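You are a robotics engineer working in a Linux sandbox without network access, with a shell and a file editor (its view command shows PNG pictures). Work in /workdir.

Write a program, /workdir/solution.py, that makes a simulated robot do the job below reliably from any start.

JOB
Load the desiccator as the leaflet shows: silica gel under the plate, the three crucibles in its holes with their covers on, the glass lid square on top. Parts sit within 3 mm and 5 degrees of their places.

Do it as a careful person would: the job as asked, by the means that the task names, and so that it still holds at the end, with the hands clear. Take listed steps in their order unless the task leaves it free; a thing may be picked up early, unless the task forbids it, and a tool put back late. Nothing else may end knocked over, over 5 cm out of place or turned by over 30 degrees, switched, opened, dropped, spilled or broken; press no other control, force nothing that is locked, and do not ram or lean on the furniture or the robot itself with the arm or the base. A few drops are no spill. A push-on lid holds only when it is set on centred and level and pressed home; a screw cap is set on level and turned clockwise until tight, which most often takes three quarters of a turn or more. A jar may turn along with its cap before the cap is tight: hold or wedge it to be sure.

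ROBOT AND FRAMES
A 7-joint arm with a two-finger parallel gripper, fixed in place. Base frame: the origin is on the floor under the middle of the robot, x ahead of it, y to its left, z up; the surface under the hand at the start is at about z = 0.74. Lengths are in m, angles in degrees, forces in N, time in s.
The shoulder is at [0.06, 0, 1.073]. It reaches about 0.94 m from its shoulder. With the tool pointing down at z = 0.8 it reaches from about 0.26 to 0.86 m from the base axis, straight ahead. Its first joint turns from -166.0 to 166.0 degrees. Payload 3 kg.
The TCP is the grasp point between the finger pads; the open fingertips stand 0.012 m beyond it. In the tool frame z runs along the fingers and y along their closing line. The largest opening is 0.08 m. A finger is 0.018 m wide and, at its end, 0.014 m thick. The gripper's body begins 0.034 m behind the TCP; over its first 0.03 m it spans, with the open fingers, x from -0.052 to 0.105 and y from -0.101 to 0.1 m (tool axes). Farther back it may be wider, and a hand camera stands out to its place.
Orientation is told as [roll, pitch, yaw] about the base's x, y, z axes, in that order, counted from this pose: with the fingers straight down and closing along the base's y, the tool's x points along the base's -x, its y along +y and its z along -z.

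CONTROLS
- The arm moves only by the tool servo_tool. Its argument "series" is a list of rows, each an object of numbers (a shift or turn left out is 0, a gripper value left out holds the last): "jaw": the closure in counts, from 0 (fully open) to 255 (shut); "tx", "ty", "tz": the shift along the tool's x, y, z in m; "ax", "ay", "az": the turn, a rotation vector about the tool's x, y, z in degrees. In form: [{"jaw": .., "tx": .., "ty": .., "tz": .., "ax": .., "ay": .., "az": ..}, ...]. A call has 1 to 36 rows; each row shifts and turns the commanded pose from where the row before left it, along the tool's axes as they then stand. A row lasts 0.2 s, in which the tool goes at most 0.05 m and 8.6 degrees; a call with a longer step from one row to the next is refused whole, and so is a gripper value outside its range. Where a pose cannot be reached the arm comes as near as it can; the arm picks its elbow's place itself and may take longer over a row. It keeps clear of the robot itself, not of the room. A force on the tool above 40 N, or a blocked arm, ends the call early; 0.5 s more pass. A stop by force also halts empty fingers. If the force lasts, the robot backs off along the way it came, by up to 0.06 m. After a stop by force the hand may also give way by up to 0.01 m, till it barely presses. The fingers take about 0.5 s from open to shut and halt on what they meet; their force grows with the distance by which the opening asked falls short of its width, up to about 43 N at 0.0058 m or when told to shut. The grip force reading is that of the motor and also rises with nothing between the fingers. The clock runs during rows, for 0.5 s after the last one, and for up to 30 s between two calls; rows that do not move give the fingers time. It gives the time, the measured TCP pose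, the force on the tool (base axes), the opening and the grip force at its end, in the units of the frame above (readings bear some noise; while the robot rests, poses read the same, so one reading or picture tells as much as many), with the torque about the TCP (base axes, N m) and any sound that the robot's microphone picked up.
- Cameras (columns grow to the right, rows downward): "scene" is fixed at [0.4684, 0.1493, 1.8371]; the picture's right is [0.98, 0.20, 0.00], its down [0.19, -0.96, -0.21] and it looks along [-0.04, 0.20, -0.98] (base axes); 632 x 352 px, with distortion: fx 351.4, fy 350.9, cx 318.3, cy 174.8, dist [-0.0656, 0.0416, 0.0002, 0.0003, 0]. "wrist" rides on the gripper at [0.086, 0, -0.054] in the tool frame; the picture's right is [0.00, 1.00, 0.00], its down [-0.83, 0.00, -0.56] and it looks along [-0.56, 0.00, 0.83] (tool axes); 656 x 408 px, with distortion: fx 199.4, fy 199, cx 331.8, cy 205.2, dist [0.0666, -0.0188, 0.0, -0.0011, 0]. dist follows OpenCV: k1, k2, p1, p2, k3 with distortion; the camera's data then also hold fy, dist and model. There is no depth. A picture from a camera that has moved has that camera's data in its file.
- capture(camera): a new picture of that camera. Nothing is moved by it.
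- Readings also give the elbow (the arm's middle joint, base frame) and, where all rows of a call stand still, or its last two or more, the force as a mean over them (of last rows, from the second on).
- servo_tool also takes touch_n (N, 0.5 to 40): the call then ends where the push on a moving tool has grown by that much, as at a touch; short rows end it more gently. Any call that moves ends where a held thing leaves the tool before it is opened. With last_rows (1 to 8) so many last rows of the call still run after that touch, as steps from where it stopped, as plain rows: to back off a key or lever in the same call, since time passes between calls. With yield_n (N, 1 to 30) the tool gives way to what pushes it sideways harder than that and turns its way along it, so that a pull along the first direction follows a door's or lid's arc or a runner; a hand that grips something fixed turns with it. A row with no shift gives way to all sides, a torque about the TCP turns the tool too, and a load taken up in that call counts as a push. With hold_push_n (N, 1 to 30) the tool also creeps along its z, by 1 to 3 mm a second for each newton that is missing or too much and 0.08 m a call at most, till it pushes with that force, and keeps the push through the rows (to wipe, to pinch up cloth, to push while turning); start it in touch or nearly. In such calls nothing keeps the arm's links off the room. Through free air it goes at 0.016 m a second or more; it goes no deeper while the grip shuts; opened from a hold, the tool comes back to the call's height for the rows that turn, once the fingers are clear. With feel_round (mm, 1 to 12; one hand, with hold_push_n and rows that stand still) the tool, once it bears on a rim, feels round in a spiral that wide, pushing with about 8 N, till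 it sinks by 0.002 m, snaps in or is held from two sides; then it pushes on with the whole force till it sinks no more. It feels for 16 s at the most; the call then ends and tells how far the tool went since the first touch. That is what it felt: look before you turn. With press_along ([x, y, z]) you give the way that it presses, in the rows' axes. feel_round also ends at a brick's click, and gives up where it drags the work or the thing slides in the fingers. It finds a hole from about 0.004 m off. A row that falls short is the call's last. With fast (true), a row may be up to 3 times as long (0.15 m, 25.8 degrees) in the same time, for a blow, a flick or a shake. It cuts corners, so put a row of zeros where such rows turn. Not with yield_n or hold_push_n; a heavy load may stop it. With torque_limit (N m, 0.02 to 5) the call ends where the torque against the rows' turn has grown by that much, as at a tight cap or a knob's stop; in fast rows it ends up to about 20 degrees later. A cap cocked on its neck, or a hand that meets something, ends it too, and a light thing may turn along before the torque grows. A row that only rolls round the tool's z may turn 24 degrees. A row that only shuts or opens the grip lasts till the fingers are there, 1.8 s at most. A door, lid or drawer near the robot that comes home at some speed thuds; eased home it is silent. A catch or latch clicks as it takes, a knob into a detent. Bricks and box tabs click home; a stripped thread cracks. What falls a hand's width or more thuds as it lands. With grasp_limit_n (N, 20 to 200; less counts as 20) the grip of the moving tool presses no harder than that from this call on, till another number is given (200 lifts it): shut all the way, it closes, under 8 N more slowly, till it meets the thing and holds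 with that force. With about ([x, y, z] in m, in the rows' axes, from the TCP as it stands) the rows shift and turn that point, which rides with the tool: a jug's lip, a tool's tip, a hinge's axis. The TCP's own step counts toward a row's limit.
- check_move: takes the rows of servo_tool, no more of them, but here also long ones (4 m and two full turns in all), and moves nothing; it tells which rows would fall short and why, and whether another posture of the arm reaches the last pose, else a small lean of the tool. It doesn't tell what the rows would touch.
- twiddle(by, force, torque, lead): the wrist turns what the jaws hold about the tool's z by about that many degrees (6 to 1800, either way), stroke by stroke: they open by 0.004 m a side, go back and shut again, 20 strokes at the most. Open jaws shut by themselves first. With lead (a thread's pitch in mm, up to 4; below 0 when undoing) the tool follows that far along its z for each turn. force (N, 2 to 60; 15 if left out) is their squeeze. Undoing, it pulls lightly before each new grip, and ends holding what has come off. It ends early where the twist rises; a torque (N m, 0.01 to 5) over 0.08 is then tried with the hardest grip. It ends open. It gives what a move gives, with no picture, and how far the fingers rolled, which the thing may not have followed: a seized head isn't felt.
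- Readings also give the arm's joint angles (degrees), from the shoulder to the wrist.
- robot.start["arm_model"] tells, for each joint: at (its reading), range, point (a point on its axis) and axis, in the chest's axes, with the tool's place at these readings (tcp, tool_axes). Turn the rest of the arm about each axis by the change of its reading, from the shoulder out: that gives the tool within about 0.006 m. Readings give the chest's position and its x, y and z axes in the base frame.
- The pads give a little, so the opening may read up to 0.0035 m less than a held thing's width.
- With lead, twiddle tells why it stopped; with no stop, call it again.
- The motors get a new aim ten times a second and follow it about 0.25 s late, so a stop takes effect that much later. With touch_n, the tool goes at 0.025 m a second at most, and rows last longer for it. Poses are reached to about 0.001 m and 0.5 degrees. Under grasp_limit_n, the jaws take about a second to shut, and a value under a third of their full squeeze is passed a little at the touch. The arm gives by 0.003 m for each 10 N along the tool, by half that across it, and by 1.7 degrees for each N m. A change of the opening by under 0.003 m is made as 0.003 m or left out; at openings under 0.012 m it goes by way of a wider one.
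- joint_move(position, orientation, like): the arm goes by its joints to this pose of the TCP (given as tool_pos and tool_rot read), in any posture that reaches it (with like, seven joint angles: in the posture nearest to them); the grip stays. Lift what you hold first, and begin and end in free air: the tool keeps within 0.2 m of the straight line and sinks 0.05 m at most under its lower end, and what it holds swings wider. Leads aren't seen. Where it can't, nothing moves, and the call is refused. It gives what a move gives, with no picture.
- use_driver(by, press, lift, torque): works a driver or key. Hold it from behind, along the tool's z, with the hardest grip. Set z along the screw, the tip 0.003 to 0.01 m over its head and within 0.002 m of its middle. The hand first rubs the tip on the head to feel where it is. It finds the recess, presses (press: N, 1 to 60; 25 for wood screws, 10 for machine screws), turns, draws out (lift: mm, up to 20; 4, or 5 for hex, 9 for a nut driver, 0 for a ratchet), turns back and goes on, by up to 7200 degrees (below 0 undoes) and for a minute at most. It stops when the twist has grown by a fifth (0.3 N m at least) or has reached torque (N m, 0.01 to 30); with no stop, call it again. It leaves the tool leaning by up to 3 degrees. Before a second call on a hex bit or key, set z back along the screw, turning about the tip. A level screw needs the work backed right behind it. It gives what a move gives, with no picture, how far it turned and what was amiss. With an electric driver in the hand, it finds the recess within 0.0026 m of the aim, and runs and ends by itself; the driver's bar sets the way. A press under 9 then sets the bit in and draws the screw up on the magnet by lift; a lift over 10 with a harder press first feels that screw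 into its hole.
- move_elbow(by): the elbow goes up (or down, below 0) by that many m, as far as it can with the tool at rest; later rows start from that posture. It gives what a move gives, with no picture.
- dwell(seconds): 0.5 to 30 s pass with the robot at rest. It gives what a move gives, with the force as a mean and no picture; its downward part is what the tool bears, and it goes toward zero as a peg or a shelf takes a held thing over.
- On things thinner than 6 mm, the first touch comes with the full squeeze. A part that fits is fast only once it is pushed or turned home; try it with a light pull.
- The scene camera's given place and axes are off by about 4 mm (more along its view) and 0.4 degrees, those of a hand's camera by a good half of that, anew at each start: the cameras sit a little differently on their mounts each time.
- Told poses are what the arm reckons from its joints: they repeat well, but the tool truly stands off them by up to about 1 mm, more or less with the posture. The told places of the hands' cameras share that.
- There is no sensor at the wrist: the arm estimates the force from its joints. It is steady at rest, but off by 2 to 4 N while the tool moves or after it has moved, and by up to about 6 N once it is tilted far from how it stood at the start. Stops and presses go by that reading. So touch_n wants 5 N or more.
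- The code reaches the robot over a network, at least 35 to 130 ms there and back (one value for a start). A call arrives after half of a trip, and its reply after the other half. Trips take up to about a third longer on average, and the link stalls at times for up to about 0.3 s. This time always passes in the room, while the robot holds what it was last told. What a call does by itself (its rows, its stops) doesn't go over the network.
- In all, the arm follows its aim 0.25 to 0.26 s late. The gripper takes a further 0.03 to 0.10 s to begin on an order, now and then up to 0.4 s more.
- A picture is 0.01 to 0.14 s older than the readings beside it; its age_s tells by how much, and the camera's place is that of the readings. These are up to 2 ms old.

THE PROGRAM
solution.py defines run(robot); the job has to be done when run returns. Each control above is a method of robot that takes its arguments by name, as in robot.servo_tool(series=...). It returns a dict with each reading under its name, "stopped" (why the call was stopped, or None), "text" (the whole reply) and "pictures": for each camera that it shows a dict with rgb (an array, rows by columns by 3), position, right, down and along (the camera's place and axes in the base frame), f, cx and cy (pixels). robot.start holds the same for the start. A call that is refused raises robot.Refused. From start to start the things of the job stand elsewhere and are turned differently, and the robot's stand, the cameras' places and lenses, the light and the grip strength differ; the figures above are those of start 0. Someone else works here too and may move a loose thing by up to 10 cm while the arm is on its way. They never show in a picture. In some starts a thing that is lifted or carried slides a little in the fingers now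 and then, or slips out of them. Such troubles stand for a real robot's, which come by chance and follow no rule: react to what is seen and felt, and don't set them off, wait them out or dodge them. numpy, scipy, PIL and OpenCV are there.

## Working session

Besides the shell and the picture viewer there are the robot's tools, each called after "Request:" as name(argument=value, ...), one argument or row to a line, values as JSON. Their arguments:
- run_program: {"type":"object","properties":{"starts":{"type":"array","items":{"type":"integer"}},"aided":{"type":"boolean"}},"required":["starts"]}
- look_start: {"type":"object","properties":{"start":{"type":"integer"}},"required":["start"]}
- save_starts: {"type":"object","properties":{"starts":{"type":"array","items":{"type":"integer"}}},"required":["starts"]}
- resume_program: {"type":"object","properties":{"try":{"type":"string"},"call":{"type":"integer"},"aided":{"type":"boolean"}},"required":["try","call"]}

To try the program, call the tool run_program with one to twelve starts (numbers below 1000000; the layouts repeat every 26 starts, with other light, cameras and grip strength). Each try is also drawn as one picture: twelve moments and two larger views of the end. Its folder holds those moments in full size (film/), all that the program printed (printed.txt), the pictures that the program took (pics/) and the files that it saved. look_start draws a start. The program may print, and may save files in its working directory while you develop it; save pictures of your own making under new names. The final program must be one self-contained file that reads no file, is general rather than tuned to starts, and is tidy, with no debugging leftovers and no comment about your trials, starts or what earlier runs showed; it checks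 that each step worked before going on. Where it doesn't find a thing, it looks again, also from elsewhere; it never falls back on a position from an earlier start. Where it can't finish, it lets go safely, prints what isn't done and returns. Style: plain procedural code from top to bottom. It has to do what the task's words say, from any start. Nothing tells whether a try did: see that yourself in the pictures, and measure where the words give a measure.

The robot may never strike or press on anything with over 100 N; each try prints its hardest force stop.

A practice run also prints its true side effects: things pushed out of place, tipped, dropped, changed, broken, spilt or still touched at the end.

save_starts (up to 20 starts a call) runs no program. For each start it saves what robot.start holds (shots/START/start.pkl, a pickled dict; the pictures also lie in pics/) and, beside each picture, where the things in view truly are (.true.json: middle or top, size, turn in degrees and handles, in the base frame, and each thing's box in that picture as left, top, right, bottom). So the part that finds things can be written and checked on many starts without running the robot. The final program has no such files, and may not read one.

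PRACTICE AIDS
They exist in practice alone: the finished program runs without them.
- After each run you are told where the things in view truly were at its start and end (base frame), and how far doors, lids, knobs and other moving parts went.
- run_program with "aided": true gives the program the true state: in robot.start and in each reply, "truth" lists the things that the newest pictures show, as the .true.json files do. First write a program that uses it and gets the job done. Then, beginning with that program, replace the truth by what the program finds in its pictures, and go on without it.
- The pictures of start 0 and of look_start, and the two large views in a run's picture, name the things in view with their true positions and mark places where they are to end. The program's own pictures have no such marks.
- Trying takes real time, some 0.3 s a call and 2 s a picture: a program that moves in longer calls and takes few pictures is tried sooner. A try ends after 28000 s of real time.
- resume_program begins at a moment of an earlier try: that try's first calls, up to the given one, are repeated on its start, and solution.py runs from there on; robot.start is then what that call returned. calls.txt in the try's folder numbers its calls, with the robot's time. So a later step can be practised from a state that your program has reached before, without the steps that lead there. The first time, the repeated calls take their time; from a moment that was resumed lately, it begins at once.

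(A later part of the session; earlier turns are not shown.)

```bash
cd /workdir/runs; for r in 037 039 042 049 053; do echo -n "$r: "; cat ${r}_start*/printed.txt | grep -v "sits within\|loaded" | sort | uniq -c | tr '\n' ';'; echo; done; ls 053_start177 053_start177/film; ls 053_start177/pics | wc -l
```

```text
037:       1 can seated, 0.2 mm off;      2 can seated, 0.4 mm off;      3 can seated, 0.8 mm off;      1 can seated, 0.9 mm off;      1 can seated, 1.0 mm off;      2 can seated, 1.1 mm off;      1 can seated, 1.2 mm off;      1 can seated, 1.4 mm off;      1 cover seated, 0.1 mm off;      2 cover seated, 0.2 mm off;      2 cover seated, 0.3 mm off;     12 cover seated, 0.4 mm off;      3 cover seated, 0.5 mm off;      7 cover seated, 0.6 mm off;      5 cover seated, 0.7 mm off;      9 cover seated, 0.8 mm off;      3 cover seated, 0.9 mm off;      4 cover seated, 1.0 mm off;      5 cover seated, 1.1 mm off;      2 cover seated, 1.2 mm off;      3 cover seated, 1.3 mm off;      1 cover seated, 1.4 mm off;      1 cover seated, 1.6 mm off;      3 crucible seated, 0.1 mm off;      3 crucible seated, 0.2 mm off;      4 crucible seated, 0.3 mm off;      5 crucible seated, 0.4 mm off;      6 crucible seated, 0.5 mm off;      5 crucible seated, 0.6 mm off;      4 crucible seated, 0.7 mm off;      7 crucible seated, 0.8 mm off;      3 crucible seated, 0.9 mm off;      7 crucible seated, 1.0 mm off;      3 crucible seated, 1.1 mm off;      1 crucible seated, 1.2 mm off;      2 crucible seated, 1.3 mm off;      1 crucible seated, 1.4 mm off;      1 crucible seated, 1.5 mm off;      4 crucible seated, 1.6 mm off;      1 crucible seated, 1.7 mm off;      1 crucible seated, 2.0 mm off;      1 crucible seated, 2.3 mm off;      1 crucible seated, 2.8 mm off;      2 lid seated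, 0.3 mm off;      2 lid seated, 0.4 mm off;      2 lid seated, 0.5 mm off;      1 lid seated, 0.6 mm off;      2 lid seated, 0.7 mm off;      2 lid seated, 0.8 mm off;      1 lid seated, 1.0 mm off;      1 plate seated, 0.4 mm off;      2 plate seated, 0.7 mm off;      2 plate seated, 0.8 mm off;      1 plate seated, 1.0 mm off;      2 plate seated, 1.1 mm off;      4 plate seated, 1.2 mm off;
039:       1 A crucible lies on its side.;      1 Not done: the camera could not be calibrated; the steps after that are left.;      1 The can has left the fingers.;      1 The cover is not where it was.;      6 The crucible does not sit right.;      1 The crucible has left the fingers.;
042:       2 The can does not sit right.;      1 The can is not where it was.;     14 The crucible does not sit right.;      2 The crucible is not where it was.;      1 The lid does not sit right.;      1 The lid has left the fingers.;
049:       1 Not done: the silica gel is not in its place; the steps after that are left.;      4 The can does not sit right.;      5 The crucible does not sit right.;      1 The crucible is not where it was.;      2 The lid has left the fingers.;
053:       3 The can does not sit right.;      1 The can has left the fingers.;      1 The cover is not where it was.;     12 The crucible does not sit right.;      1 The crucible has left the fingers.;      3 The crucible is not where it was.;      1 The lid has left the fingers.;
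053_start177:
calls.txt
film
film.png
pics
printed.txt
solution.py

053_start177/film:
00_0s.png
01_24s.png
02_48s.png
03_75s.png
04_101s.png
05_133s.png
06_181s.png
07_224s.png
08_281s.png
09_350s.png
10_437s.png
11_521s.png
210
```

View /workdir/runs/053_start177/film.png

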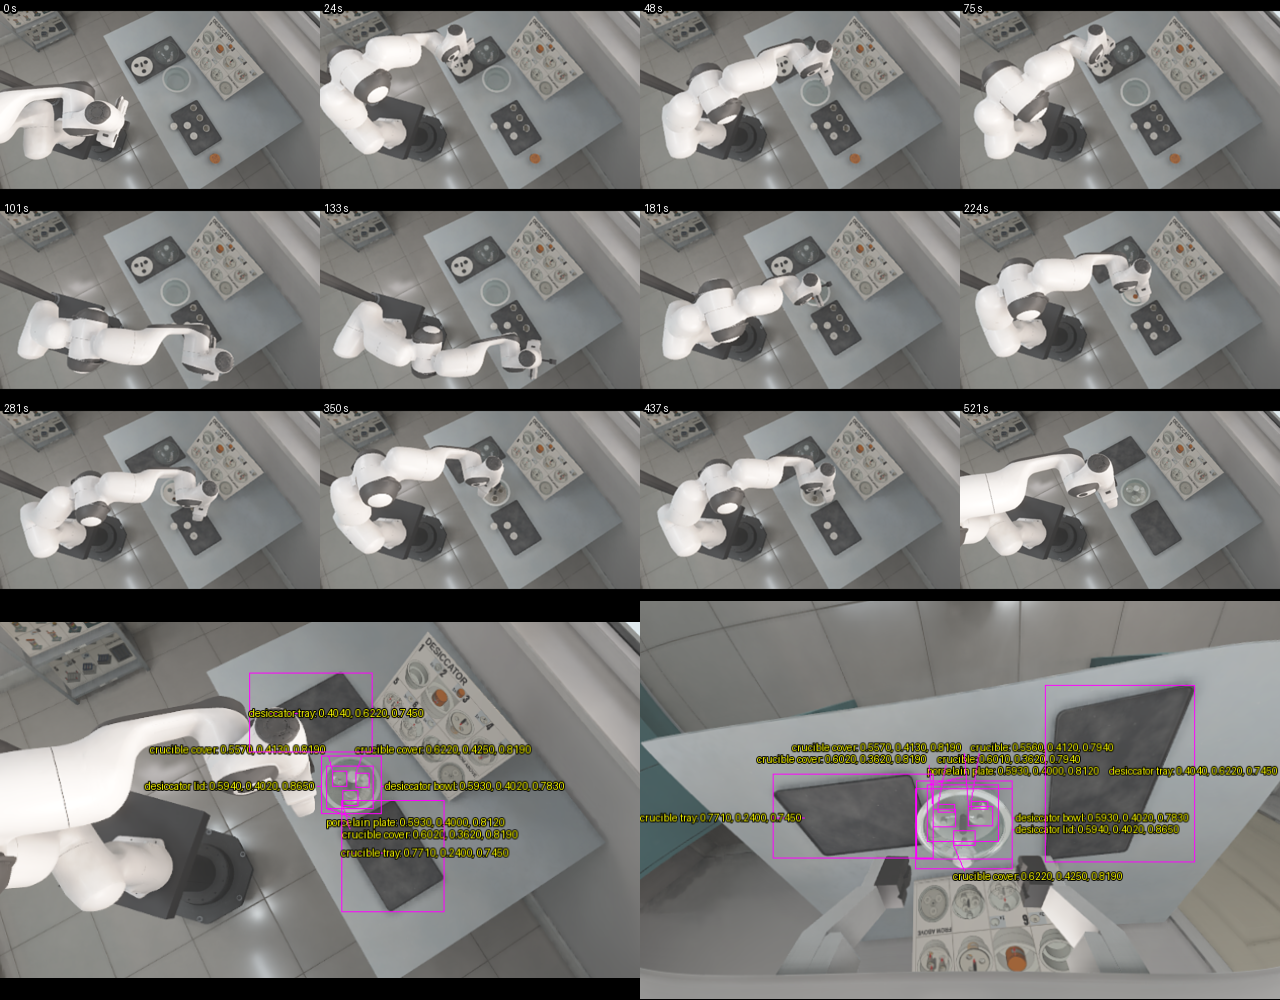

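```bash
cd /workdir; sed -n 520,1080p solution.py
```

```text
    normals *= np.where((normals * outward).sum(1) < 0, -1, 1)[:, None]
    shown = ~hidden_by(part, points, eye)
    for other in others:
        if other is not part and np.linalg.norm(other["foot"] - part["foot"]) < 0.25:
            shown &= ~hidden_by(other, points, eye)
            if other["kind"] == "bowl" and kind not in GLASS:
                shown &= ~behind_flange(other, points, eye)
    signs = table[:, 9]
    if kind in PORCELAIN and part["foot"][2] > TABLE + 0.02:
        signs = signs * (table[:, 10] == 0)
    return table[shown, :3], pixels[shown], normals[shown], signs[shown]


def channel(view, part):
    return view["orange" if part["kind"] == "can" else "light"]


def agreement(view, part, pixels, normals, signs):
    """For rows of outline pixels: the sum of their agreement with the picture's edges (1 for a
    clear edge, 0 for chance), and how many of them are in sight."""
    free = sample(view["free"], pixels)
    edges = sample(channel(view, part)["edges"], pixels)
    across = edges[..., 0] * normals[:, 0] + edges[..., 1] * normals[:, 1]
    along = edges[..., 0] * normals[:, 1] - edges[..., 1] * normals[:, 0]
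    score = np.where(signs == 0, across ** 2 - along ** 2, signs * across * np.abs(across))
    return (score * free).sum(1), free.sum(1)


def match(view, part, others=()):
    """How well a part's outline agrees with a view, from about 0 to 1."""
    _, pixels, normals, signs = outline(view, part, others)
    if len(pixels) < 8:
        return 0.0
    total, seen = agreement(view, part, pixels[None], normals, signs)
    return float(total[0] / max(seen[0], 0.4 * len(pixels), 20))


def shifted_matches(views, part, shifts, others=(), with_holes=True):
    """The match of a part in several views for each of many small shifts of it."""
    total, weight = np.zeros(len(shifts)), np.zeros(len(shifts))
    for view in views:
        local, pixels, normals, signs = outline(view, part, others, with_holes=with_holes)
        every = slice(None, None, 1 + len(local) // 100)
        local, pixels, normals, signs = local[every], pixels[every], normals[every], signs[every]
        if len(local) < 8:
            continue
        points = to_base(part, local)
        slopes = np.stack([project(view, points + 0.001 * step) - pixels for step in np.eye(3)]) / 0.001
        moved = np.float32(pixels) + np.tensordot(np.float32(shifts), np.float32(slopes), 1)
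        moved += np.float32(project(view, points[0] + shifts) - moved[:, 0])[:, None]
        score, seen = agreement(view, part, moved, np.float32(normals), np.float32(signs))
        total += score / len(local)
        weight += seen / len(local)
    return total / np.maximum(weight, 0.5 + 0.2 * (len(views) - 1))


def grid(reach, step, axes=((1, 0, 0), (0, 1, 0))):
    """Shifts that cover a square along two axes."""
    span = np.arange(-round(reach / step), round(reach / step) + 1) * step
    return np.stack(np.meshgrid(span, span), -1).reshape(-1, 2) @ np.array(axes, float)


def edge_points(view, part, others, reach):
    """Where the picture's edges lie near a part's outline: (points of the part, pixels, normals, weights)."""
    local, pixels, normals, signs = outline(view, part, others)
    if not len(local):
        return local, pixels, normals, signs
    image = channel(view, part)
    steps = np.arange(-reach - 1, reach + 1.01, 0.5)
    lines = pixels[:, None] + steps[:, None] * normals[:, None]
    aside = (normals[:, ::-1] * [1, -1])[:, None]
    profile = np.mean([sample(image["image"], lines + k * aside) for k in (-1, 0, 1)], axis=0)
    slope = profile[:, 2:] - profile[:, :-2]
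    slope = np.where(signs[:, None] == 0, np.abs(slope), signs[:, None] * slope)
    inner = slope[:, 1:-1]
    peaks = (inner >= slope[:, :-2]) & (inner >= slope[:, 2:])
    best = np.argmax(inner * peaks * np.exp(-(steps[2:-2] / reach) ** 2), axis=1) + 1
    rows = np.arange(len(local))
    before, peak, after = (slope[rows, best + k] for k in (-1, 0, 1))
    offset = steps[best + 1] + 0.25 * (before - after) / np.minimum(before - 2 * peak + after, -1e-6)
    good = peaks[rows, best - 1] & (peak > 0.8 * image["floor"]) & (sample(view["free"], pixels[None])[0] > 0.99)
    weights = peak / np.hypot(peak, 2.5 * image["floor"])
    weights /= 0.3 * np.sqrt(max(good.sum(), 20) / 20)
    return local[good], (pixels + offset[:, None] * normals)[good], normals[good], weights[good]


def misfit(view, part, edges, error=None):
    """Distances of edge points from a part's outline, weighted, with large ones played down."""
    local, pixels, normals, weights = edges
    gaps = ((project(view, to_base(part, local), error) - pixels) * normals).sum(1)
    return weights * 0.4 * np.arcsinh(gaps / 0.4)


def changed(part, change):
    """The part shifted by change[:3] and turned by change[3:] about its foot (base axes)."""
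    return new_part(part["kind"], part["foot"] + change[:3], turn(change[3:]) @ part["axes"])


def pose_gap(part, expected, spread, frame=np.eye(3), pivot=0.0):
    """How far a part's pose is from an expected one, in units of the spread (m and degrees along the
    frame's axes); the shift is that of the point on its axis at the pivot's height."""
    shift = to_base(part, pivot * UP) - to_base(expected, pivot * UP)
    angles = np.degrees(Rotation.from_matrix(part["axes"] @ expected["axes"].T).as_rotvec())
    return np.concatenate([shift @ frame, angles @ frame]) / spread


def refine(views, part, others, prior):
    """Fit a part's pose to the edges near its outline; prior(part) gives the gaps to what is expected."""
    for reach in (3.0, 2.0, 1.5):
        edges = [edge_points(view, part, others, reach) for view in views]
        if sum(len(found[0]) for found in edges) < 8:
            break

        def gaps(change):
            trial = changed(part, change)
            return np.concatenate([misfit(view, trial, found) for view, found in zip(views, edges)] + [prior(trial)])

        fit = least_squares(gaps, np.zeros(6), x_scale=[0.001] * 3 + [0.02] * 3, method="lm", max_nfev=120)
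        part = changed(part, fit.x)
    return part


def turn_to_holes(views, plate, others=()):
    """The plate turned about its axis so that its holes lie on those in the views."""
    trials = [changed(plate, np.array([0, 0, 0, *(plate["axes"][:, 2] * np.radians(angle))]))
              for angle in np.arange(-60, 60, 2.5)]
    return max(trials, key=lambda trial: sum(match(view, trial, others) for view in views))


def locate(views, part, others=(), reach=0.008, rise_spread=0.0005, tilt_spread=0.3):
    """Find a standing part near where it is expected. Returns it and its match."""
    others = [other for other in others if other is not part]
    shifts = grid(reach, max(0.001, reach / 14))
    if not state["mount_error"].any():      # until the camera is calibrated, its distance is in doubt too
        ray = camera_pose(views[0])[0] - middle_of(part)
        shifts = np.vstack([grid(0.015, 0.0015) + share * ray / ray[2] for share in np.linspace(-0.012, 0.012, 9)])
    best = shifts[np.argmax(shifted_matches(views, part, shifts, others))]
    spin_spread = 0.5 if part["kind"] in GLASS and tilt_of(part) < 10.0 else 10.0    # spin would mimic a smaller rim
    spread = np.array([0.02, 0.02, rise_spread, tilt_spread, tilt_spread, spin_spread])
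    found = refine(views, new_part(part["kind"], part["foot"] + best, part["axes"]), others,
                   lambda trial: pose_gap(trial, part, spread))
    return found, np.mean([match(view, found, others) for view in views])

# ---------------------------------------------------------------- finding the parts

def solve_mount(sightings, parts):
    """Fit the camera's mount error and the parts' poses to sightings (view, index of the part, pose
    in that view alone). Returns the parts and each sighting's typical misfit."""
    edges = [edge_points(view, seen, (), 2.0) for view, _, seen in sightings]
    mount_spread = np.array([0.0025] * 3 + [np.radians(0.3)] * 3)
    spreads = {"plate": np.array([0.05, 0.05, 0.002, 0.5, 0.5, 20.0]),
               "bowl": np.array([0.05, 0.05, 0.0002, 0.2, 0.2, 1.0])}

    def unpack(values):
        return [changed(part, values[6 * k + 6:6 * k + 12]) for k, part in enumerate(parts)]

    def misfits(values):
        trials = unpack(values)
        return [misfit(view, trials[k], found, values[:6]) for (view, k, _), found in zip(sightings, edges)]

    def gaps(values):
        priors = [pose_gap(trial, part, spreads[part["kind"]]) for trial, part in zip(unpack(values), parts)]
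        return np.concatenate(misfits(values) + priors + [values[:6] / mount_spread])

    start = np.concatenate([state["mount_error"], np.zeros(6 * len(parts))])
    fit = least_squares(gaps, start, x_scale=([0.001] * 3 + [0.005] * 3) * (1 + len(parts)))
    state["mount_error"] = fit.x[:6]
    return unpack(fit.x), [np.median(np.abs(m / found[3])) for m, found in zip(misfits(fit.x), edges)]


def overlaps(part, others):
    """Whether a part would be where one of the others is; there is room under the bowl's flange."""
    for other in others:
        slack = 0.012 + 0.008 * (other["kind"] == "bowl") + 0.006 * has_fallen(part) * (other["kind"] != "crucible")
        if np.linalg.norm((middle_of(part) - middle_of(other)) * FLAT) < footprint(part) + footprint(other) - slack:
            return True
    return False


def in_sight(view, points):
    eye, axes = camera_pose(view)
    ahead = (points - eye) @ axes[:, 2] > 0.5 * np.linalg.norm(points - eye, axis=1)
    return ahead & (sample(view["free"], project(view, points)[None])[0] > 0.5)


def search(views, kind, middle, reach, others, tilt=0.0, floor=None):
    """Parts of a kind that may rest round a middle with a given tilt, the likeliest first.
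    They are on the table or a tray unless the height of another floor is given."""
    side, dislike, headings = (0.1, 0.0, 12) if reach > 0.3 else (0.05, 1.0, 24 if kind in PORCELAIN else 48)
    if floor is None:
        floor = TABLE + (0.0 if kind == "bowl" else 0.75 * TRAY_FLOOR)
    stances = [turn(np.radians(tilt) * direction(360 * k / headings)) for k in range(headings if tilt else 1)]
    tiles = middle * FLAT + floor * UP + grid(reach, side)
    radius = np.linalg.norm((tiles - state["shoulder"])[:, :2], axis=1)
    shifts = grid(side / 2, 0.0025)
    count = int(round(np.sqrt(len(shifts))))
    found = []
    for tile in tiles[(radius > 0.3) & (radius < 1.02)]:
        showing = [view for view in views if in_sight(view, tile + grid(side / 2, side / 2)).any()]
        for axes in stances if showing else ():
            part = resting(kind, tile, axes)
            scores = shifted_matches(showing, part, shifts, with_holes=False).reshape(count, count)
            peaks = (scores >= cv2.dilate(scores, np.ones((9, 9)))) & (scores > 0.25)
            found += [(scores.flat[k], new_part(kind, part["foot"] + shifts[k], axes)) for k in np.flatnonzero(peaks)]
    chosen = []
    for _, part in sorted(found, key=lambda entry: dislike * np.linalg.norm(entry[1]["foot"] - middle) - entry[0]):
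        if len(chosen) < 3 and not overlaps(part, list(others) + chosen):
            chosen.append(part)
    return chosen


def sight(views, part, others, reach, rise_spread=0.003):
    """A part's pose near where it is expected, or None if the views do not show it there.
    A standing part's tilt counts only if it is marked and seen from the side."""
    if tilt_of(part) > 20.0 or (tilt_of(part) > 8.0 and part["kind"] == "plate"):
        found = locate(views, part, others, reach, 0.003, 2.0)[0]
        found = turn_to_holes(views, found, others) if part["kind"] == "plate" else found
        found, score = locate(views, found, others, 0.002, 0.003, 2.0)
        return found if score > SURE[part["kind"]] else None
    rays = [camera_pose(view)[0] - part["foot"] for view in views]
    from_side = any(ray[2] < 0.94 * np.linalg.norm(ray) for ray in rays)
    start = levelled(part) if from_side else part
    if part["kind"] == "bowl" and state["mount_error"].any():
        rise_spread = 0.0002
    if part["kind"] == "plate":
        start = turn_to_holes(views, locate(views, start, others, reach, rise_spread, 6.0)[0], others)
        start = levelled(start) if from_side else start
    found, score = locate(views, start, others, reach, rise_spread, 0.1)
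    if from_side and part["kind"] != "bowl":
        tilted, tilted_score = locate(views, part if tilt_of(part) > 1.0 else start, others, reach, rise_spread, 6.0)
        if tilt_of(tilted) > (2.5 if part["kind"] == "crucible" else 3.5) and tilted_score > score + 0.02:
            found, score = tilted, tilted_score
    return found if score > SURE[part["kind"]] else None


def mistaken(view, part):
    """Whether what looks like a crucible is more like a cover, or the other way round."""
    if part["kind"] not in PORCELAIN:
        return False
    rival = PORCELAIN[part["kind"] == PORCELAIN[0]]
    brim = to_base(part, SOLIDS[part["kind"]][0][2] * UP)
    ray = camera_pose(view)[0] - brim
    foot = brim + ray / ray[2] * (SOLIDS[rival][0][2] - SOLIDS[part["kind"]][0][2]) - SOLIDS[rival][0][2] * UP
    return locate([view], new_part(rival, foot), (), 0.012, 0.003, 0.1)[1] > match(view, part)


def clarity(view, part, others):
    """A part's match with a view, less where much of it is hidden or where only some of its sides agree."""
    _, pixels, normals, signs = outline(view, part, others)
    if len(pixels) < 8:
        return 0.0
    sides = np.round(np.arctan2(normals[:, 1], normals[:, 0]) / (np.pi / 4)) % 8
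    total, seen = np.array([agreement(view, part, pixels[None, sides == side], normals[sides == side],
                                      signs[sides == side]) for side in np.unique(sides)])[..., 0].T
    weights = np.minimum(seen, 0.08 * len(pixels))
    even = (weights * total / np.maximum(seen, 1e-6)).sum() / max(weights.sum(), 1e-6)
    return even * min(1.0, seen.sum() / len(outline(view, part)[0]) / 0.6)


def spot_in(view, kind, place, others, reach=0.15, tilt=0.0, floor=None):
    """The parts of a kind that a view seems to show round a place, the likeliest first."""
    rivals = [other for other in others if floor is None or other["kind"] == kind]
    for candidate in search([view], kind, place, reach, rivals, tilt, floor):
        found = sight([view], candidate, others, 0.004)
        if found is not None and not overlaps(found, rivals) and not mistaken(view, found):
            yield found


def spot_leaning(view, kind, bowl, others):
    """The plate or the lid, where a view seems to show it leaning against the bowl's flange."""
    trials = []
    for outward in map(direction, range(0, 360, 6)):
        shifts = grid(0.025, 0.0025, (outward, 0.4 * np.cross(UP, outward)))
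        for tilt in np.radians(np.arange(27, 60, 3)):
            axes = turn(np.cross(UP, outward) * tilt)
            edge = bowl["foot"] + (footprint(bowl) + BOWL_RIM / np.tan(tilt) - 0.018) * outward + 0.002 * UP
            foot = edge - SOLIDS[kind][0][0] * axes @ outward
            scores = shifted_matches([view], new_part(kind, foot, axes), shifts, with_holes=False)
            trials.append((scores.max(), new_part(kind, foot + shifts[np.argmax(scores)], axes)))
    best = sorted(trials, key=lambda trial: -trial[0])[:6]
    return [found for found in (sight([view], part, others, 0.003) for _, part in best) if found is not None]


def borne_out(sightings, views, others):
    """Of the sightings (view, part), the one that another of the views bears out best, fitted to both, or None."""
    fits = []
    for view, seen in sightings:
        apart = [second for second in views if np.linalg.norm(second["told_place"] - view["told_place"]) > 0.06]
        for pair in [(view, second) for second in apart]:
            found = sight(pair, seen, others, 0.005)
            if found is None or overlaps(found, [other for other in others if other["kind"] == seen["kind"]]):
                continue
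            scores = [clarity(one, found, others) for one in pair]
            if min(scores) > SURE[seen["kind"]] - 0.15 and np.mean(scores) > SURE[seen["kind"]] + 0.06:
                fits.append((np.mean(scores), found))
    return max(fits, key=lambda fit: fit[0])[1] if fits else None


def held_pose(view, expected, others=()):
    """The pose of a part in the fingers, which may have slid or swung a little. Returns it and its match."""
    axes = view["axes"]
    pivot = float((view["point"] - expected["foot"]) @ expected["axes"][:, 2])
    shifts = grid(0.010, 0.001, (axes[:, 0], axes[:, 2]))
    costs = (np.linalg.norm(shifts, axis=1) / 0.010) ** 2 * 0.06
    trials = []
    for angle in np.arange(-20, 21, 4):
        swing = turn(axes[:, 1] * np.radians(angle))
        part = new_part(expected["kind"], view["point"] + swing @ (expected["foot"] - view["point"]),
                        swing @ expected["axes"])
        scores = shifted_matches([view], part, shifts, others) - costs - 0.06 * (angle / 20) ** 2
        trials.append((scores.max(), new_part(part["kind"], part["foot"] + shifts[np.argmax(scores)], part["axes"])))
    spread = np.array([0.003, 0.001, 0.003, 3.0, 8.0, 10.0])
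    found = refine([view], max(trials, key=lambda trial: trial[0])[1], others,
                   lambda trial: pose_gap(trial, expected, spread, axes, pivot))
    return found, match(view, found, others)



# ---------------------------------------------------------------- keeping track of the parts

def others_than(*parts):
    return [other for other in state["parts"] if not any(other is part for part in parts)]


def set_pose(part, found):
    part.update(foot=found["foot"], axes=found["axes"])


def contents():
    """The parts that are in or on the bowl."""
    bowl = state["bowl"]
    return [part for part in others_than(bowl, state["held"]) if distance(part, bowl) < BOWL_INSIDE]


def loose_parts(*kinds):
    """The parts of some kinds that are not yet in the bowl."""
    return [part for part in state["parts"] if part["kind"] in kinds and distance(part, state["bowl"]) > BOWL_INSIDE]


def rests_on(part, other):
    """Whether a part is a cover that lies on the other, a crucible."""
    return (part["kind"], other["kind"]) == ("cover", "crucible") and distance(part, other) < 0.012


def clear_height():
    """A height at which the empty hand passes over everything."""
    tops = [extent(part, UP) for part in others_than(state["held"])]
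    return max([TABLE + BOWL_RIM] + tops) + 0.05


def look_from(point, swivel=0.0):
    axes = tool_axes(point, swivel)
    travel(np.asarray(point, float), axes, clear_height(), FULL_OPENING)
    if raise_elbow():
        travel(np.asarray(point, float), axes, clear_height())
    return look()


def look_down_on(part, swivel=0.0):
    return look_from([*part["foot"][:2], clear_height()], swivel)


def survey(offset):
    """Three pictures from high up, across the table that the fixed camera is aimed at."""
    camera = state["robot"].start["pictures"]["scene"]
    place, along = np.array(camera["position"], float), np.array(camera["along"], float)
    state["middle"] = place + along * (TABLE - place[2]) / along[2]
    aim = bearing(state["middle"]) + offset
    angles = sorted([aim - 30.0, aim, aim + 30.0], reverse=bearing(state["point"]) > aim)
    state["survey"] = [look_from(state["shoulder"] * FLAT + 0.55 * direction(angle) + 1.05 * UP) for angle in angles]


def look_round(place, swivel=0.0):
    """A view of a place from a middling height."""
    outward = direction(bearing(place))
    radius = np.clip((place - state["shoulder"]) @ outward - 0.03, 0.35, 0.76)
    return look_from(state["shoulder"] * FLAT + radius * outward + max(TABLE + 0.19, clear_height()) * UP, swivel)


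def hunt(kind, place, others):
    """Look for a part round a place, from up to four sides and first from that which faces away from the bowl.
    Unless it simply stands on the table, two views must agree on it. Returns it or None."""
    bowl = state["bowl"]
    away = (place - bowl["foot"]) * FLAT
    stances = [(place, 0.15, LYING_TILT, None)] if kind == "crucible" else []
    if np.linalg.norm(away) < 0.16:
        stances += [(bowl["foot"], 0.08, tilt, TABLE + height) for tilt, height in STANCES.get(kind, ())]
    views, sightings = [], []
    for swivel in sorted((0.0, 90.0, -90.0, 180.0), key=lambda side: direction(bearing(place) + side) @ away):
        likely = [seen["foot"] for view, seen in sightings if clarity(view, seen, others) > 0.7]
        view = look_round(likely[-1] if likely else place, swivel)
        views.append(view)
        found = next(spot_in(view, kind, place, others), None)
        if found is not None and clarity(view, found, others) > SURE[kind] + 0.1:
            return found
        sightings += [] if found is None else [(view, found)]
        for middle, *stance in stances:
            sightings += [(view, seen) for seen in spot_in(view, kind, middle, others, *stance)]
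        if kind in ("plate", "lid"):
            sightings += [(view, seen) for seen in spot_leaning(view, kind, bowl, others)]
        found = borne_out(sightings, views, others)
        if found is not None:
            return found
    return None


def find(kind, others):
    """Find a part that is none of the others, anywhere on the table. Returns it or None."""
    for offset, swivel in ((None, 0.0), (15.0, 50.0), (-15.0, -50.0), (45.0, 0.0), (-45.0, 0.0)):
        if offset is not None:
            survey(offset)
        for candidate in search(state["survey"], kind, state["middle"], 0.6, others):
            for found in spot_in(look_round(candidate["foot"], swivel), kind, candidate["foot"], others):
                return found
        if kind == "crucible" and offset == 15.0:
            fallen = search(state["survey"], kind, state["middle"], 0.6, others, LYING_TILT)
            round_bowl = [state["bowl"]["foot"] + 0.12 * direction(angle) for angle in range(0, 360, 90)]
            for place in [part["foot"] for part in fallen] + round_bowl:
                found = hunt(kind, place, others)
                if found is not None:
                    return found
    return None


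def find_bowl_again():
    """Find the bowl when it is not where it was thought to be. Returns False if it is nowhere to be seen."""
    bowl = state["bowl"]
    others = others_than(bowl, *contents())
    found = hunt("bowl", bowl["foot"], others) or find("bowl", others)
    if found is not None:
        follow_bowl(found, look_down_on(found))
    return found is not None


def find_again(part):
    """Find a part that is not where it was thought to be, and the small ones that it may have knocked.
    Returns False if it is nowhere to be seen."""
    near = [other for other in loose_parts(*PORCELAIN) if other is not part and distance(other, part) < 0.12]
    view = look_round(part["foot"]) if near else None
    lost = [other for other in near if sight([view], other, others_than(other, part), 0.004) is None] + [part]
    while lost:
        kind, others = lost[0]["kind"], others_than(*lost)
        found = hunt(kind, lost[0]["foot"], others) or find(kind, others)
        if found is not None:
            set_pose(lost[0], found)
        del lost[0]
    return found is not None


def follow_bowl(found, view):
    """Take a new pose of the bowl; if it has been moved, what is in it has gone along and may have turned."""
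    bowl, inside = state["bowl"], contents()
    shift = (found["foot"] - bowl["foot"]) * FLAT
    rest = others_than(bowl, *inside)

    def turned(part, angle):
        spin = turn(np.radians(angle) * UP)
        foot = found["foot"] + spin @ (part["foot"] + shift - found["foot"])
        return new_part(part["kind"], foot, spin @ part["axes"])

    def fit(angle):
        trials = [turned(part, angle) for part in inside]
        return sum(match(view, trial, trials + rest) for trial in trials if trial["kind"] != "can")

    angle = max(np.arange(-60, 60, 2.0), key=fit) if np.linalg.norm(shift) > 0.004 else 0.0
    for part in inside:
        set_pose(part, turned(part, angle))
    bowl["foot"] = bowl["foot"] + shift


def track_bowl(view):
    """Bring the bowl and what is in it up to date. Returns False if the view does not show it."""
    bowl = state["bowl"]
    found = sight([view], bowl, others_than(bowl), 0.008)
    if found is None:
        found = next(spot_in(view, "bowl", bowl["foot"], others_than(bowl, state["held"], *contents())), None)
    if found is not None:
        follow_bowl(found, view)
    return found is not None


def calibrate():
    """Measure how the hand's camera sits on its mount, from pictures all round the plate and one of the bowl."""
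    parts = [state["plate"], state["bowl"]]
    parts[1]["foot"][2] = TABLE
    views = []
    for swivel, height, back in ((0, 0.17, 0.06), (-90, 0.12, -0.02), (0, 0.085, 0.0), (90, 0.12, 0.02),
                                 (180, 0.11, -0.03)):
        point = parts[0]["foot"] + height * UP
        views.append((look_from(point - back * direction(bearing(point) + swivel), swivel), 0))
    views.append((look_from(parts[1]["foot"] + 0.17 * UP), 1))
    fitted = parts
    for _ in range(2):
        located = [locate([view], fitted[k], (), 0.012, 0.004, 0.7) for view, k in views]
        if any(score < SURE[found["kind"]] for found, score in located):
            return False
        fitted, misfits = solve_mount([(*views[k], found) for k, (found, _) in enumerate(located)], parts)
    if max(misfits) > 0.4:
        state["mount_error"] = np.zeros(6)
        return False
    for part, found in zip(parts, fitted):
        set_pose(part, levelled(found))
    return True


def take_stock():
    """Find all the parts and calibrate the camera. Returns what is amiss, or None."""
    survey(0.0)
    for kind, count in COUNTS.items():
        for _ in range(count):
            found = find(kind, state["parts"])
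            if found is None:
                return f"a {kind} was not found"
            state["parts"].append(found)
            state[kind] = found
        if kind == "bowl":
            if not (calibrate() or any(find_again(state["plate"]) and find_bowl_again() and calibrate()
                                       for _ in range(2))):
                return "the camera could not be calibrated"
    state["first_places"] = np.array([part["foot"] for part in state["parts"]])
    return None


# ---------------------------------------------------------------- planning a move

def place_of(part, target):
    """The part as it is to stand at a target: (support, point in its frame), or (None, point on the table)."""
    support, point = target
    return new_part(part["kind"], point if support is None else to_base(support, point), levelled(part)["axes"])


def release_place(part, target, lean):
    """Where a part is let go. The hand is wider than the bowl, so the can is let go a little over its floor."""
    place = place_of(part, target)
    if part["kind"] == "can" and target[0] is not None:
        place["foot"][2] = TABLE + BOWL_RIM + 0.0025 + 0.00045 * abs(lean) - 0.034 - GRIPS["can"]["height"]
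    return place


def release_swivel(part, target, lean, blocked=()):
    opening = GRIPS[part["kind"]]["release"]
    return best_swivel(release_place(part, target, lean), lean, opening, others_than(part), blocked)


def plan_grip(part, target, blocked):
    """The (swivel, lean) of a grip with which a part can be taken and set at a target, or None."""
    others = [other for other in others_than(part) if not rests_on(part, other)]
    plans = []
    for lean in LEANS:
        into_bowl = target[0] is not None and part["kind"] != "lid"
        if (into_bowl and abs(lean) > 10) or (plans and min(plans)[0] < abs(lean) / 3):
            break
        take = best_swivel(part, lean, GRIPS[part["kind"]]["opening"], others, blocked)
        give = take and release_swivel(part, target, lean)
        if give:
            plans.append((take[0] + give[0] + abs(lean) / 3, take[1], lean))
    return min(plans)[1:] if plans else None


def bare_patches(middle):
    """The points at the table's height round a middle where the survey shows no edge, how far each is from
```

```bash
cd /workdir; sed -n 1080,1400p solution.py
```

```text
    """The points at the table's height round a middle where the survey shows no edge, how far each is from
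    one, and the number of the bare patch that it lies in."""
    step, count = 0.004, 125
    rows = (middle * FLAT + TABLE * UP + grid(count * step, step)).reshape(2 * count + 1, -1, 3)
    steepness, seen = np.zeros((2, *rows.shape[:2]))
    for view in state["survey"]:
        slope = np.hypot(*np.gradient(cv2.GaussianBlur(view["light"]["image"], (0, 0), 1.2)))
        shown = np.array([in_sight(view, row) for row in rows])
        steepness += shown * sample(slope, project(view, rows))
        seen += shown
    rooms = step * cv2.distanceTransform(np.uint8(steepness < 1.2 * seen), cv2.DIST_L2, 5)
    patches = cv2.connectedComponents(np.uint8(rooms > 0.012))[1]
    return rows[patches > 0], rooms[patches > 0], patches[patches > 0]


def depth_within(corners, points):
    """How far points lie inside the convex outline of some corners, seen from above."""
    hull = cv2.convexHull(np.float32(corners[:, :2]))
    return np.array([cv2.pointPolygonTest(hull, (x, y), True) for x, y in points[:, :2].tolist()])


def free_spots(part):
    """Bare, flat places within easy reach, as targets, the best first. They are among the parts or, for a
    part that cannot roll, in front of them with no edge, such as that of the table, in between."""
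    feet = state["first_places"]
    points, rooms, patches = bare_patches(feet.mean(0))
    outside = -depth_within(feet, points)
    area = feet if has_fallen(part) else np.vstack([feet, state["shoulder"]])
    radius = np.linalg.norm((points - state["shoulder"]) * FLAT, axis=1)
    room = footprint(part) + (0.014 if has_fallen(part) else 0.004)
    free = np.isin(patches, patches[outside < rooms + 0.01]) & (depth_within(area, points) > -0.04)
    free &= (rooms > room) & (radius > 0.42) & (radius < 0.77)
    for other in others_than(part):
        free &= np.linalg.norm((points - other["foot"]) * FLAT, axis=1) > footprint(other) + room + 0.016
    costs = 0.15 * np.linalg.norm(points - part["foot"], axis=1) + np.maximum(outside, 0.04) - np.minimum(rooms, 0.06)
    spots = []
    while free.any():
        point = points[free][np.argmin(costs[free])]
        spots.append((None, point))
        free &= np.linalg.norm(points - point, axis=1) > 0.025
    return spots


def plan_stopover(part, target, blocked):
    """For a part that needs a new grip on its way: a place to set it down and the grip to get it there."""
    for spot in free_spots(part)[:40]:
        plan = plan_grip(part, spot, blocked)
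        before = dict(part)
        set_pose(part, place_of(part, spot))
        onward = plan and plan_grip(part, target, ())
        set_pose(part, before)
        if onward:
            return spot, plan
    return None, None


def fallen_grips(part):
    """Poses (cost, point, axes, opening) of the hand round a crucible that has fallen over: across its
    mouth, or, where there is no room for that, any way round its middle."""
    others = [other for other in others_than(part) if distance(other, part) < 0.3]
    middle, axis = middle_of(part), part["axes"][:, 2]
    floor = max(-extent(part, -UP), TABLE if middle[2] < TABLE + BOWL_LEDGE else TABLE + BOWL_LEDGE + PLATE_TOP)
    across = np.degrees(np.arctan2(axis[1], axis[0])) - bearing(middle)
    grips = []
    for swivel in np.arange(SWIVEL_RANGE[0] + (across - SWIVEL_RANGE[0]) % 15.0, SWIVEL_RANGE[1], 15.0):
        closing = tool_axes(middle, swivel)[:, 1]
        left, right = extent(part, closing), -extent(part, -closing)
        centre = middle + closing * ((left + right) / 2 - middle @ closing)
        opening, askew = left - right + 0.013, abs(closing @ axis)
        hand = hand_points(opening)
        for lean in RIGHTING_LEANS:
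            axes = tool_axes(middle, swivel, lean)
            tips = 0.012 * abs(axes[2, 2]) + 0.009 * abs(axes[2, 0])
            aims = [(3.0, centre), (4.0, centre - 0.007 * axes[:, 2] * FLAT)]
            if askew < 0.05:
                aims.append((0.0, to_base(part, (SOLIDS["crucible"][0][2] - 0.002) * UP)))
            for cost, aim in aims:
                point = aim * FLAT + max(aim[2] + 0.002, floor + tips + 0.0085) * UP
                gap = room_at(point, axes, hand, others)
                if gap > 0.001:
                    cost += 6.0 * askew * (1.0 - askew ** 2) + 0.01 / min(gap, 0.01) + abs(lean) / 40
                    grips.append((cost, point, axes, opening))
    return grips


def plan_righting(part):
    """For a crucible that has fallen over: the hand's opening and its poses to take the crucible and to set
    it down upright, or else on its side where it is easier to take. Returns None if there are none."""
    options = []
    for cost, point, axes, opening in fallen_grips(part):
        for lean in RIGHTING_LEANS:
            tilt = tilt_of(dict(axes=tool_axes(point, 0.0, lean) @ axes.T @ part["axes"]))
            if tilt < 18.0 or abs(tilt - LYING_TILT) < 25.0:
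                rest = tilt / 6 if tilt < 18.0 else 20.0 + abs(tilt - LYING_TILT) / 6
                options.append((cost + abs(lean) / 40 + rest, point, axes, opening, lean))
    others, spots = others_than(part), free_spots(part)[:12]
    for _, point, axes, opening, lean in sorted(options, key=lambda option: option[0]):
        hand, choices = hand_points(opening), []
        for _, spot in spots:
            for swivel in np.arange(SWIVEL_RANGE[0], SWIVEL_RANGE[1] + 1, 30.0):
                goal_axes = tool_axes(spot, swivel, lean)
                change = goal_axes @ axes.T
                place = resting(part["kind"], spot, change @ part["axes"])
                goal = place["foot"] + change @ (point - part["foot"])
                if room_at(goal + 0.003 * UP, goal_axes, hand, others) > 0.003:
                    room = min(distance(place, other) - footprint(other) for other in others)
                    away = (place["axes"][:, 2] - goal_axes[:, 2]) @ direction(bearing(spot))
                    choices.append((away - 20.0 * room, goal, goal_axes))
        if choices:
            return opening, (point, axes), min(choices, key=lambda choice: choice[0])[1:]
    return None


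# ---------------------------------------------------------------- taking up and setting down

def note_hold(pose):
    """Keep the held part's pose in the tool frame."""
    state["hold"] = (state["axes"].T @ (pose["foot"] - state["point"]), state["axes"].T @ pose["axes"])


def holding():
    """Whether the part is still in the fingers; its pose is carried along with the hand."""
    part = state["held"]
    if part is None:
        return False
    offset, axes = state["hold"]
    part.update(foot=state["point"] + state["axes"] @ offset, axes=state["axes"] @ axes)
    least, most = state["hold_widths"]
    if not least < state["width"] < most or state["reply"]["grip_force"] < 5.0:
        print(f"The {part['kind']} has left the fingers.")
        state["held"] = None
    return state["held"] is not None


def watch_hold(view):
    """Allow for a part having slid or swung in the fingers."""
    part = state["held"]
    if part["kind"] not in SWING_SEEN:
        return
    found, score = held_pose(view, part)
    if score < 0.35:
        return
    middle = SOLIDS[part["kind"]][-1][2] * (1.0 if part["kind"] == "crucible" else 0.5) * UP
    shift = to_base(found, middle) - to_base(part, middle)
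    swung = angle_between(found, part) > SWING_SEEN[part["kind"]]
    if np.linalg.norm(shift * FLAT) > 0.0035 or (swung and part["kind"] != "crucible"):
        set_pose(part, found)
    else:
        axes = found["axes"] if swung else part["axes"]
        part.update(foot=to_base(part, middle) - axes @ middle + shift * UP * (abs(shift[2]) > 0.002), axes=axes)
    note_hold(part)


def come_over(part, swivel, lean):
    """Bring the open hand over a part and look at it. Returns its pose, or None if it is not there."""
    point, axes = grip_pose(part, swivel, lean)
    travel(point + 0.05 * UP, axes, clear_height(), GRIPS[part["kind"]]["opening"])
    state["view_over"] = look()
    return sight([state["view_over"]], part, others_than(part), 0.010)


def grasp(part, swivel, lean, blocked):
    """Go down round a part and shut the fingers on it. Returns False if it is not in the hand after that."""
    grip, others = GRIPS[part["kind"]], others_than(part)
    point, axes = grip_pose(part, swivel, lean)
    if not move(point, axes, step=0.005, touch=7.0) and state["point"][2] > point[2] + 0.0015:
        blocked.append(swivel)
        return False
    view = look()
    found, score = locate([view], part, others, 0.006, 0.0003, 0.3)
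    hidden = len(outline(view, part, others)[0]) < 0.5 * len(outline(view, part)[0])
    if not hidden and (score < 0.4 or distance(found, part) > 0.003):
        found = locate([state["view_over"], view], part, others, 0.006, 0.004, 0.3)[0]
        if match(view, found, others) < 0.4 or distance(found, part) > 0.006:
            return False
        set_pose(part, found)
        move(*grip_pose(part, swivel, lean), step=0.002, touch=7.0)
    closing = state["axes"][:, 1]
    middle = to_base(part, grip["height"] * UP)
    note_hold(new_part(part["kind"], part["foot"] + closing * ((state["point"] - middle) @ closing), part["axes"]))
    set_jaws(0.0, grip["force"])
    state.update(held=part, hold_widths=(grip["width"] - 0.004, grip["width"] + 0.004))
    return holding()


def pick_up(part, swivel, lean, blocked):
    """Take a part and lift it. Returns False if it is not in the hand after that."""
    if grasp(part, swivel, lean, blocked):
        move(within_reach(state["point"] + 0.015 * UP - 0.015 * state["axes"][:, 2], state["axes"]), step=0.015)
    return holding()


def set_upright(crucible, target, swivel, lean, blocked):
    """Right a crucible that leans in its hole. Its foot may rest on the can, so it is tipped in anew,
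    and no nearer to the bowl's middle than its hole is when the plate is centred."""
    middle = state["bowl"]["foot"] * FLAT + place_of(crucible, target)["foot"] * UP
    outward = (to_base(crucible, CRUCIBLE_PIVOT * UP) - middle) * FLAT
    upright = new_part("crucible", middle + outward * max(1.0, HOLE_OFFSET / np.linalg.norm(outward)))
    if grasp(crucible, swivel, lean, blocked):
        point, axes = hand_pose_for(upright, swivel, lean)
        tip_in(upright, point, axes)
        move(point - 0.004 * UP, axes, step=0.003, touch=6.0)
        press_home(point)
        holding()
    state["held"] = None
    set_jaws(GRIPS["crucible"]["release"])


def right_fallen(part):
    """One go at standing a fallen crucible up, or at bringing it where that can be done.
    Returns False if there is no way to."""
    print("A crucible lies on its side.")
    survey(0.0)
    plan = plan_righting(part)
    if plan is None:
        return False
    opening, (point, axes), (goal, goal_axes) = plan
    travel(point + 0.05 * UP, axes, clear_height(), opening)
    found = sight([look()], part, others_than(part), 0.006)
    shift = np.zeros(3)
    if found is not None and angle_between(found, part) < 15.0:
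        shift = (middle_of(found) - middle_of(part)) * FLAT
        part["foot"] = part["foot"] + shift
    move(point + shift, axes, step=0.005, touch=7.0)
    if state["point"][2] < point[2] + 0.005:
        note_hold(part)
        set_jaws(0.0, GRIPS["crucible"]["force"])
        state.update(held=part, hold_widths=(0.018, 0.054))
    lifted = within_reach(state["point"] + 0.01 * UP - 0.03 * axes[:, 2], axes)
    if holding() and move(lifted, step=0.015) and holding():
        if travel(goal + 0.02 * UP, goal_axes, CARRY_HEIGHT + 0.045) and holding():
            move(goal - 0.003 * UP, step=0.003, touch=6.0)
    if holding():
        move(state["point"] * FLAT + (goal[2] - 0.003) * UP, step=0.003, touch=6.0)
    open_and_rise(opening)
    return True


def hand_pose_for(place, swivel, lean):
    """The pose of the TCP at which the held part stands upright at a place."""
    offset, part_axes = state["hold"]
    axes = tool_axes(place["foot"], swivel, lean)
    axes = turn_onto(axes @ part_axes[:, 2], UP) @ axes
    return place["foot"] - axes @ offset, axes


def track_support(view, support):
    """Bring the pose of what a part is to rest on up to date. Returns False if the bowl is not seen."""
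    if not track_bowl(view):
        return False
    if support is not state["bowl"]:
        found, score = locate([view], support, others_than(support), 0.004, 0.0003, 0.1)
        if score > SURE[support["kind"]] and distance(found, support) < 0.005:
            set_pose(support, found)
    return True


def press_home(aim):
    """Press the held part lightly into its seat; under that load the arm gives a little outwards."""
    move(aim * FLAT - 0.0007 * direction(bearing(aim)) + (state["point"][2] - 0.003) * UP, step=0.002)


def tip_in(place, point, axes):
    """Bring a crucible into its hole with its foot swung outwards and then right it, so that the foot
    comes down beside the can and not on it. Returns False if it does not go in."""
    outward = (place["foot"] - state["plate"]["foot"]) * FLAT
    pivot = to_base(place, CRUCIBLE_PIVOT * UP)
    for angle in (8.0, 6.0, 3.0):
        swing = turn(np.cross(outward / np.linalg.norm(outward), UP) * np.radians(angle))
        tipped = pivot + swing @ (point - pivot) + 0.001 * UP
        if reachable(tipped + 0.01 * UP, swing @ axes):
            break
    for goal, goal_axes in ((point + 0.009 * UP, axes), (tipped, swing @ axes)):
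        move(goal, goal_axes, step=0.003, touch=6.0)
        if state["point"][2] > goal[2] + 0.004:
            return False
    move(point + 0.0005 * UP, axes, step=0.001)
    return True


def lower(part, target, swivel, lean):
    """Lower the held part to its target. Returns False if something is not as expected on the way."""
    place = release_place(part, target, lean)
    point, axes = hand_pose_for(place, swivel, lean)
    near = max(point[2] + 0.02, TABLE + 0.10)
    if part["kind"] == "plate":
        near = max(near, point[2] - place["foot"][2] + TABLE + BOWL_RIM + 0.006)
    if not move([*point[:2], near], axes, step=0.005, touch=8.0):
        return False
    view = look()
    if not holding():
        return False
    if target[0] is not None:
        found, score = locate([view], state["bowl"], others_than(state["bowl"]), 0.006, 0.0002, 0.1)
        if score < 0.25 or distance(found, state["bowl"]) > 0.003:
            return False
    watch_hold(view)
    point, axes = hand_pose_for(place, swivel, lean)
    if place["foot"][2] > place_of(part, target)["foot"][2] + 0.005:
        point[2] = place["foot"][2] + GRIPS[part["kind"]]["height"]
        return move(point, axes, step=0.003, touch=6.0)
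    if target[0] is None:
        touched = not move(point - 0.010 * UP, axes, step=0.003, touch=6.0)
        return touched and state["point"][2] < point[2] + 0.007
    if part["kind"] == "crucible" and not tip_in(place, point, axes):
        return False
    move(point - 0.003 * UP, axes, step=0.003, touch=6.0)
    if state["point"][2] > point[2] + 0.005:
        return False
    if part["kind"] in PORCELAIN:
        press_home(point)
    return True


def put_down(part, target, lean):
    """Carry the held part to a target and let it go there. Returns False if it was lost or is still held."""
    blocked = []
    for _ in range(5):
        choice = release_swivel(part, target, lean, blocked)
        if choice is None:
            return False
```

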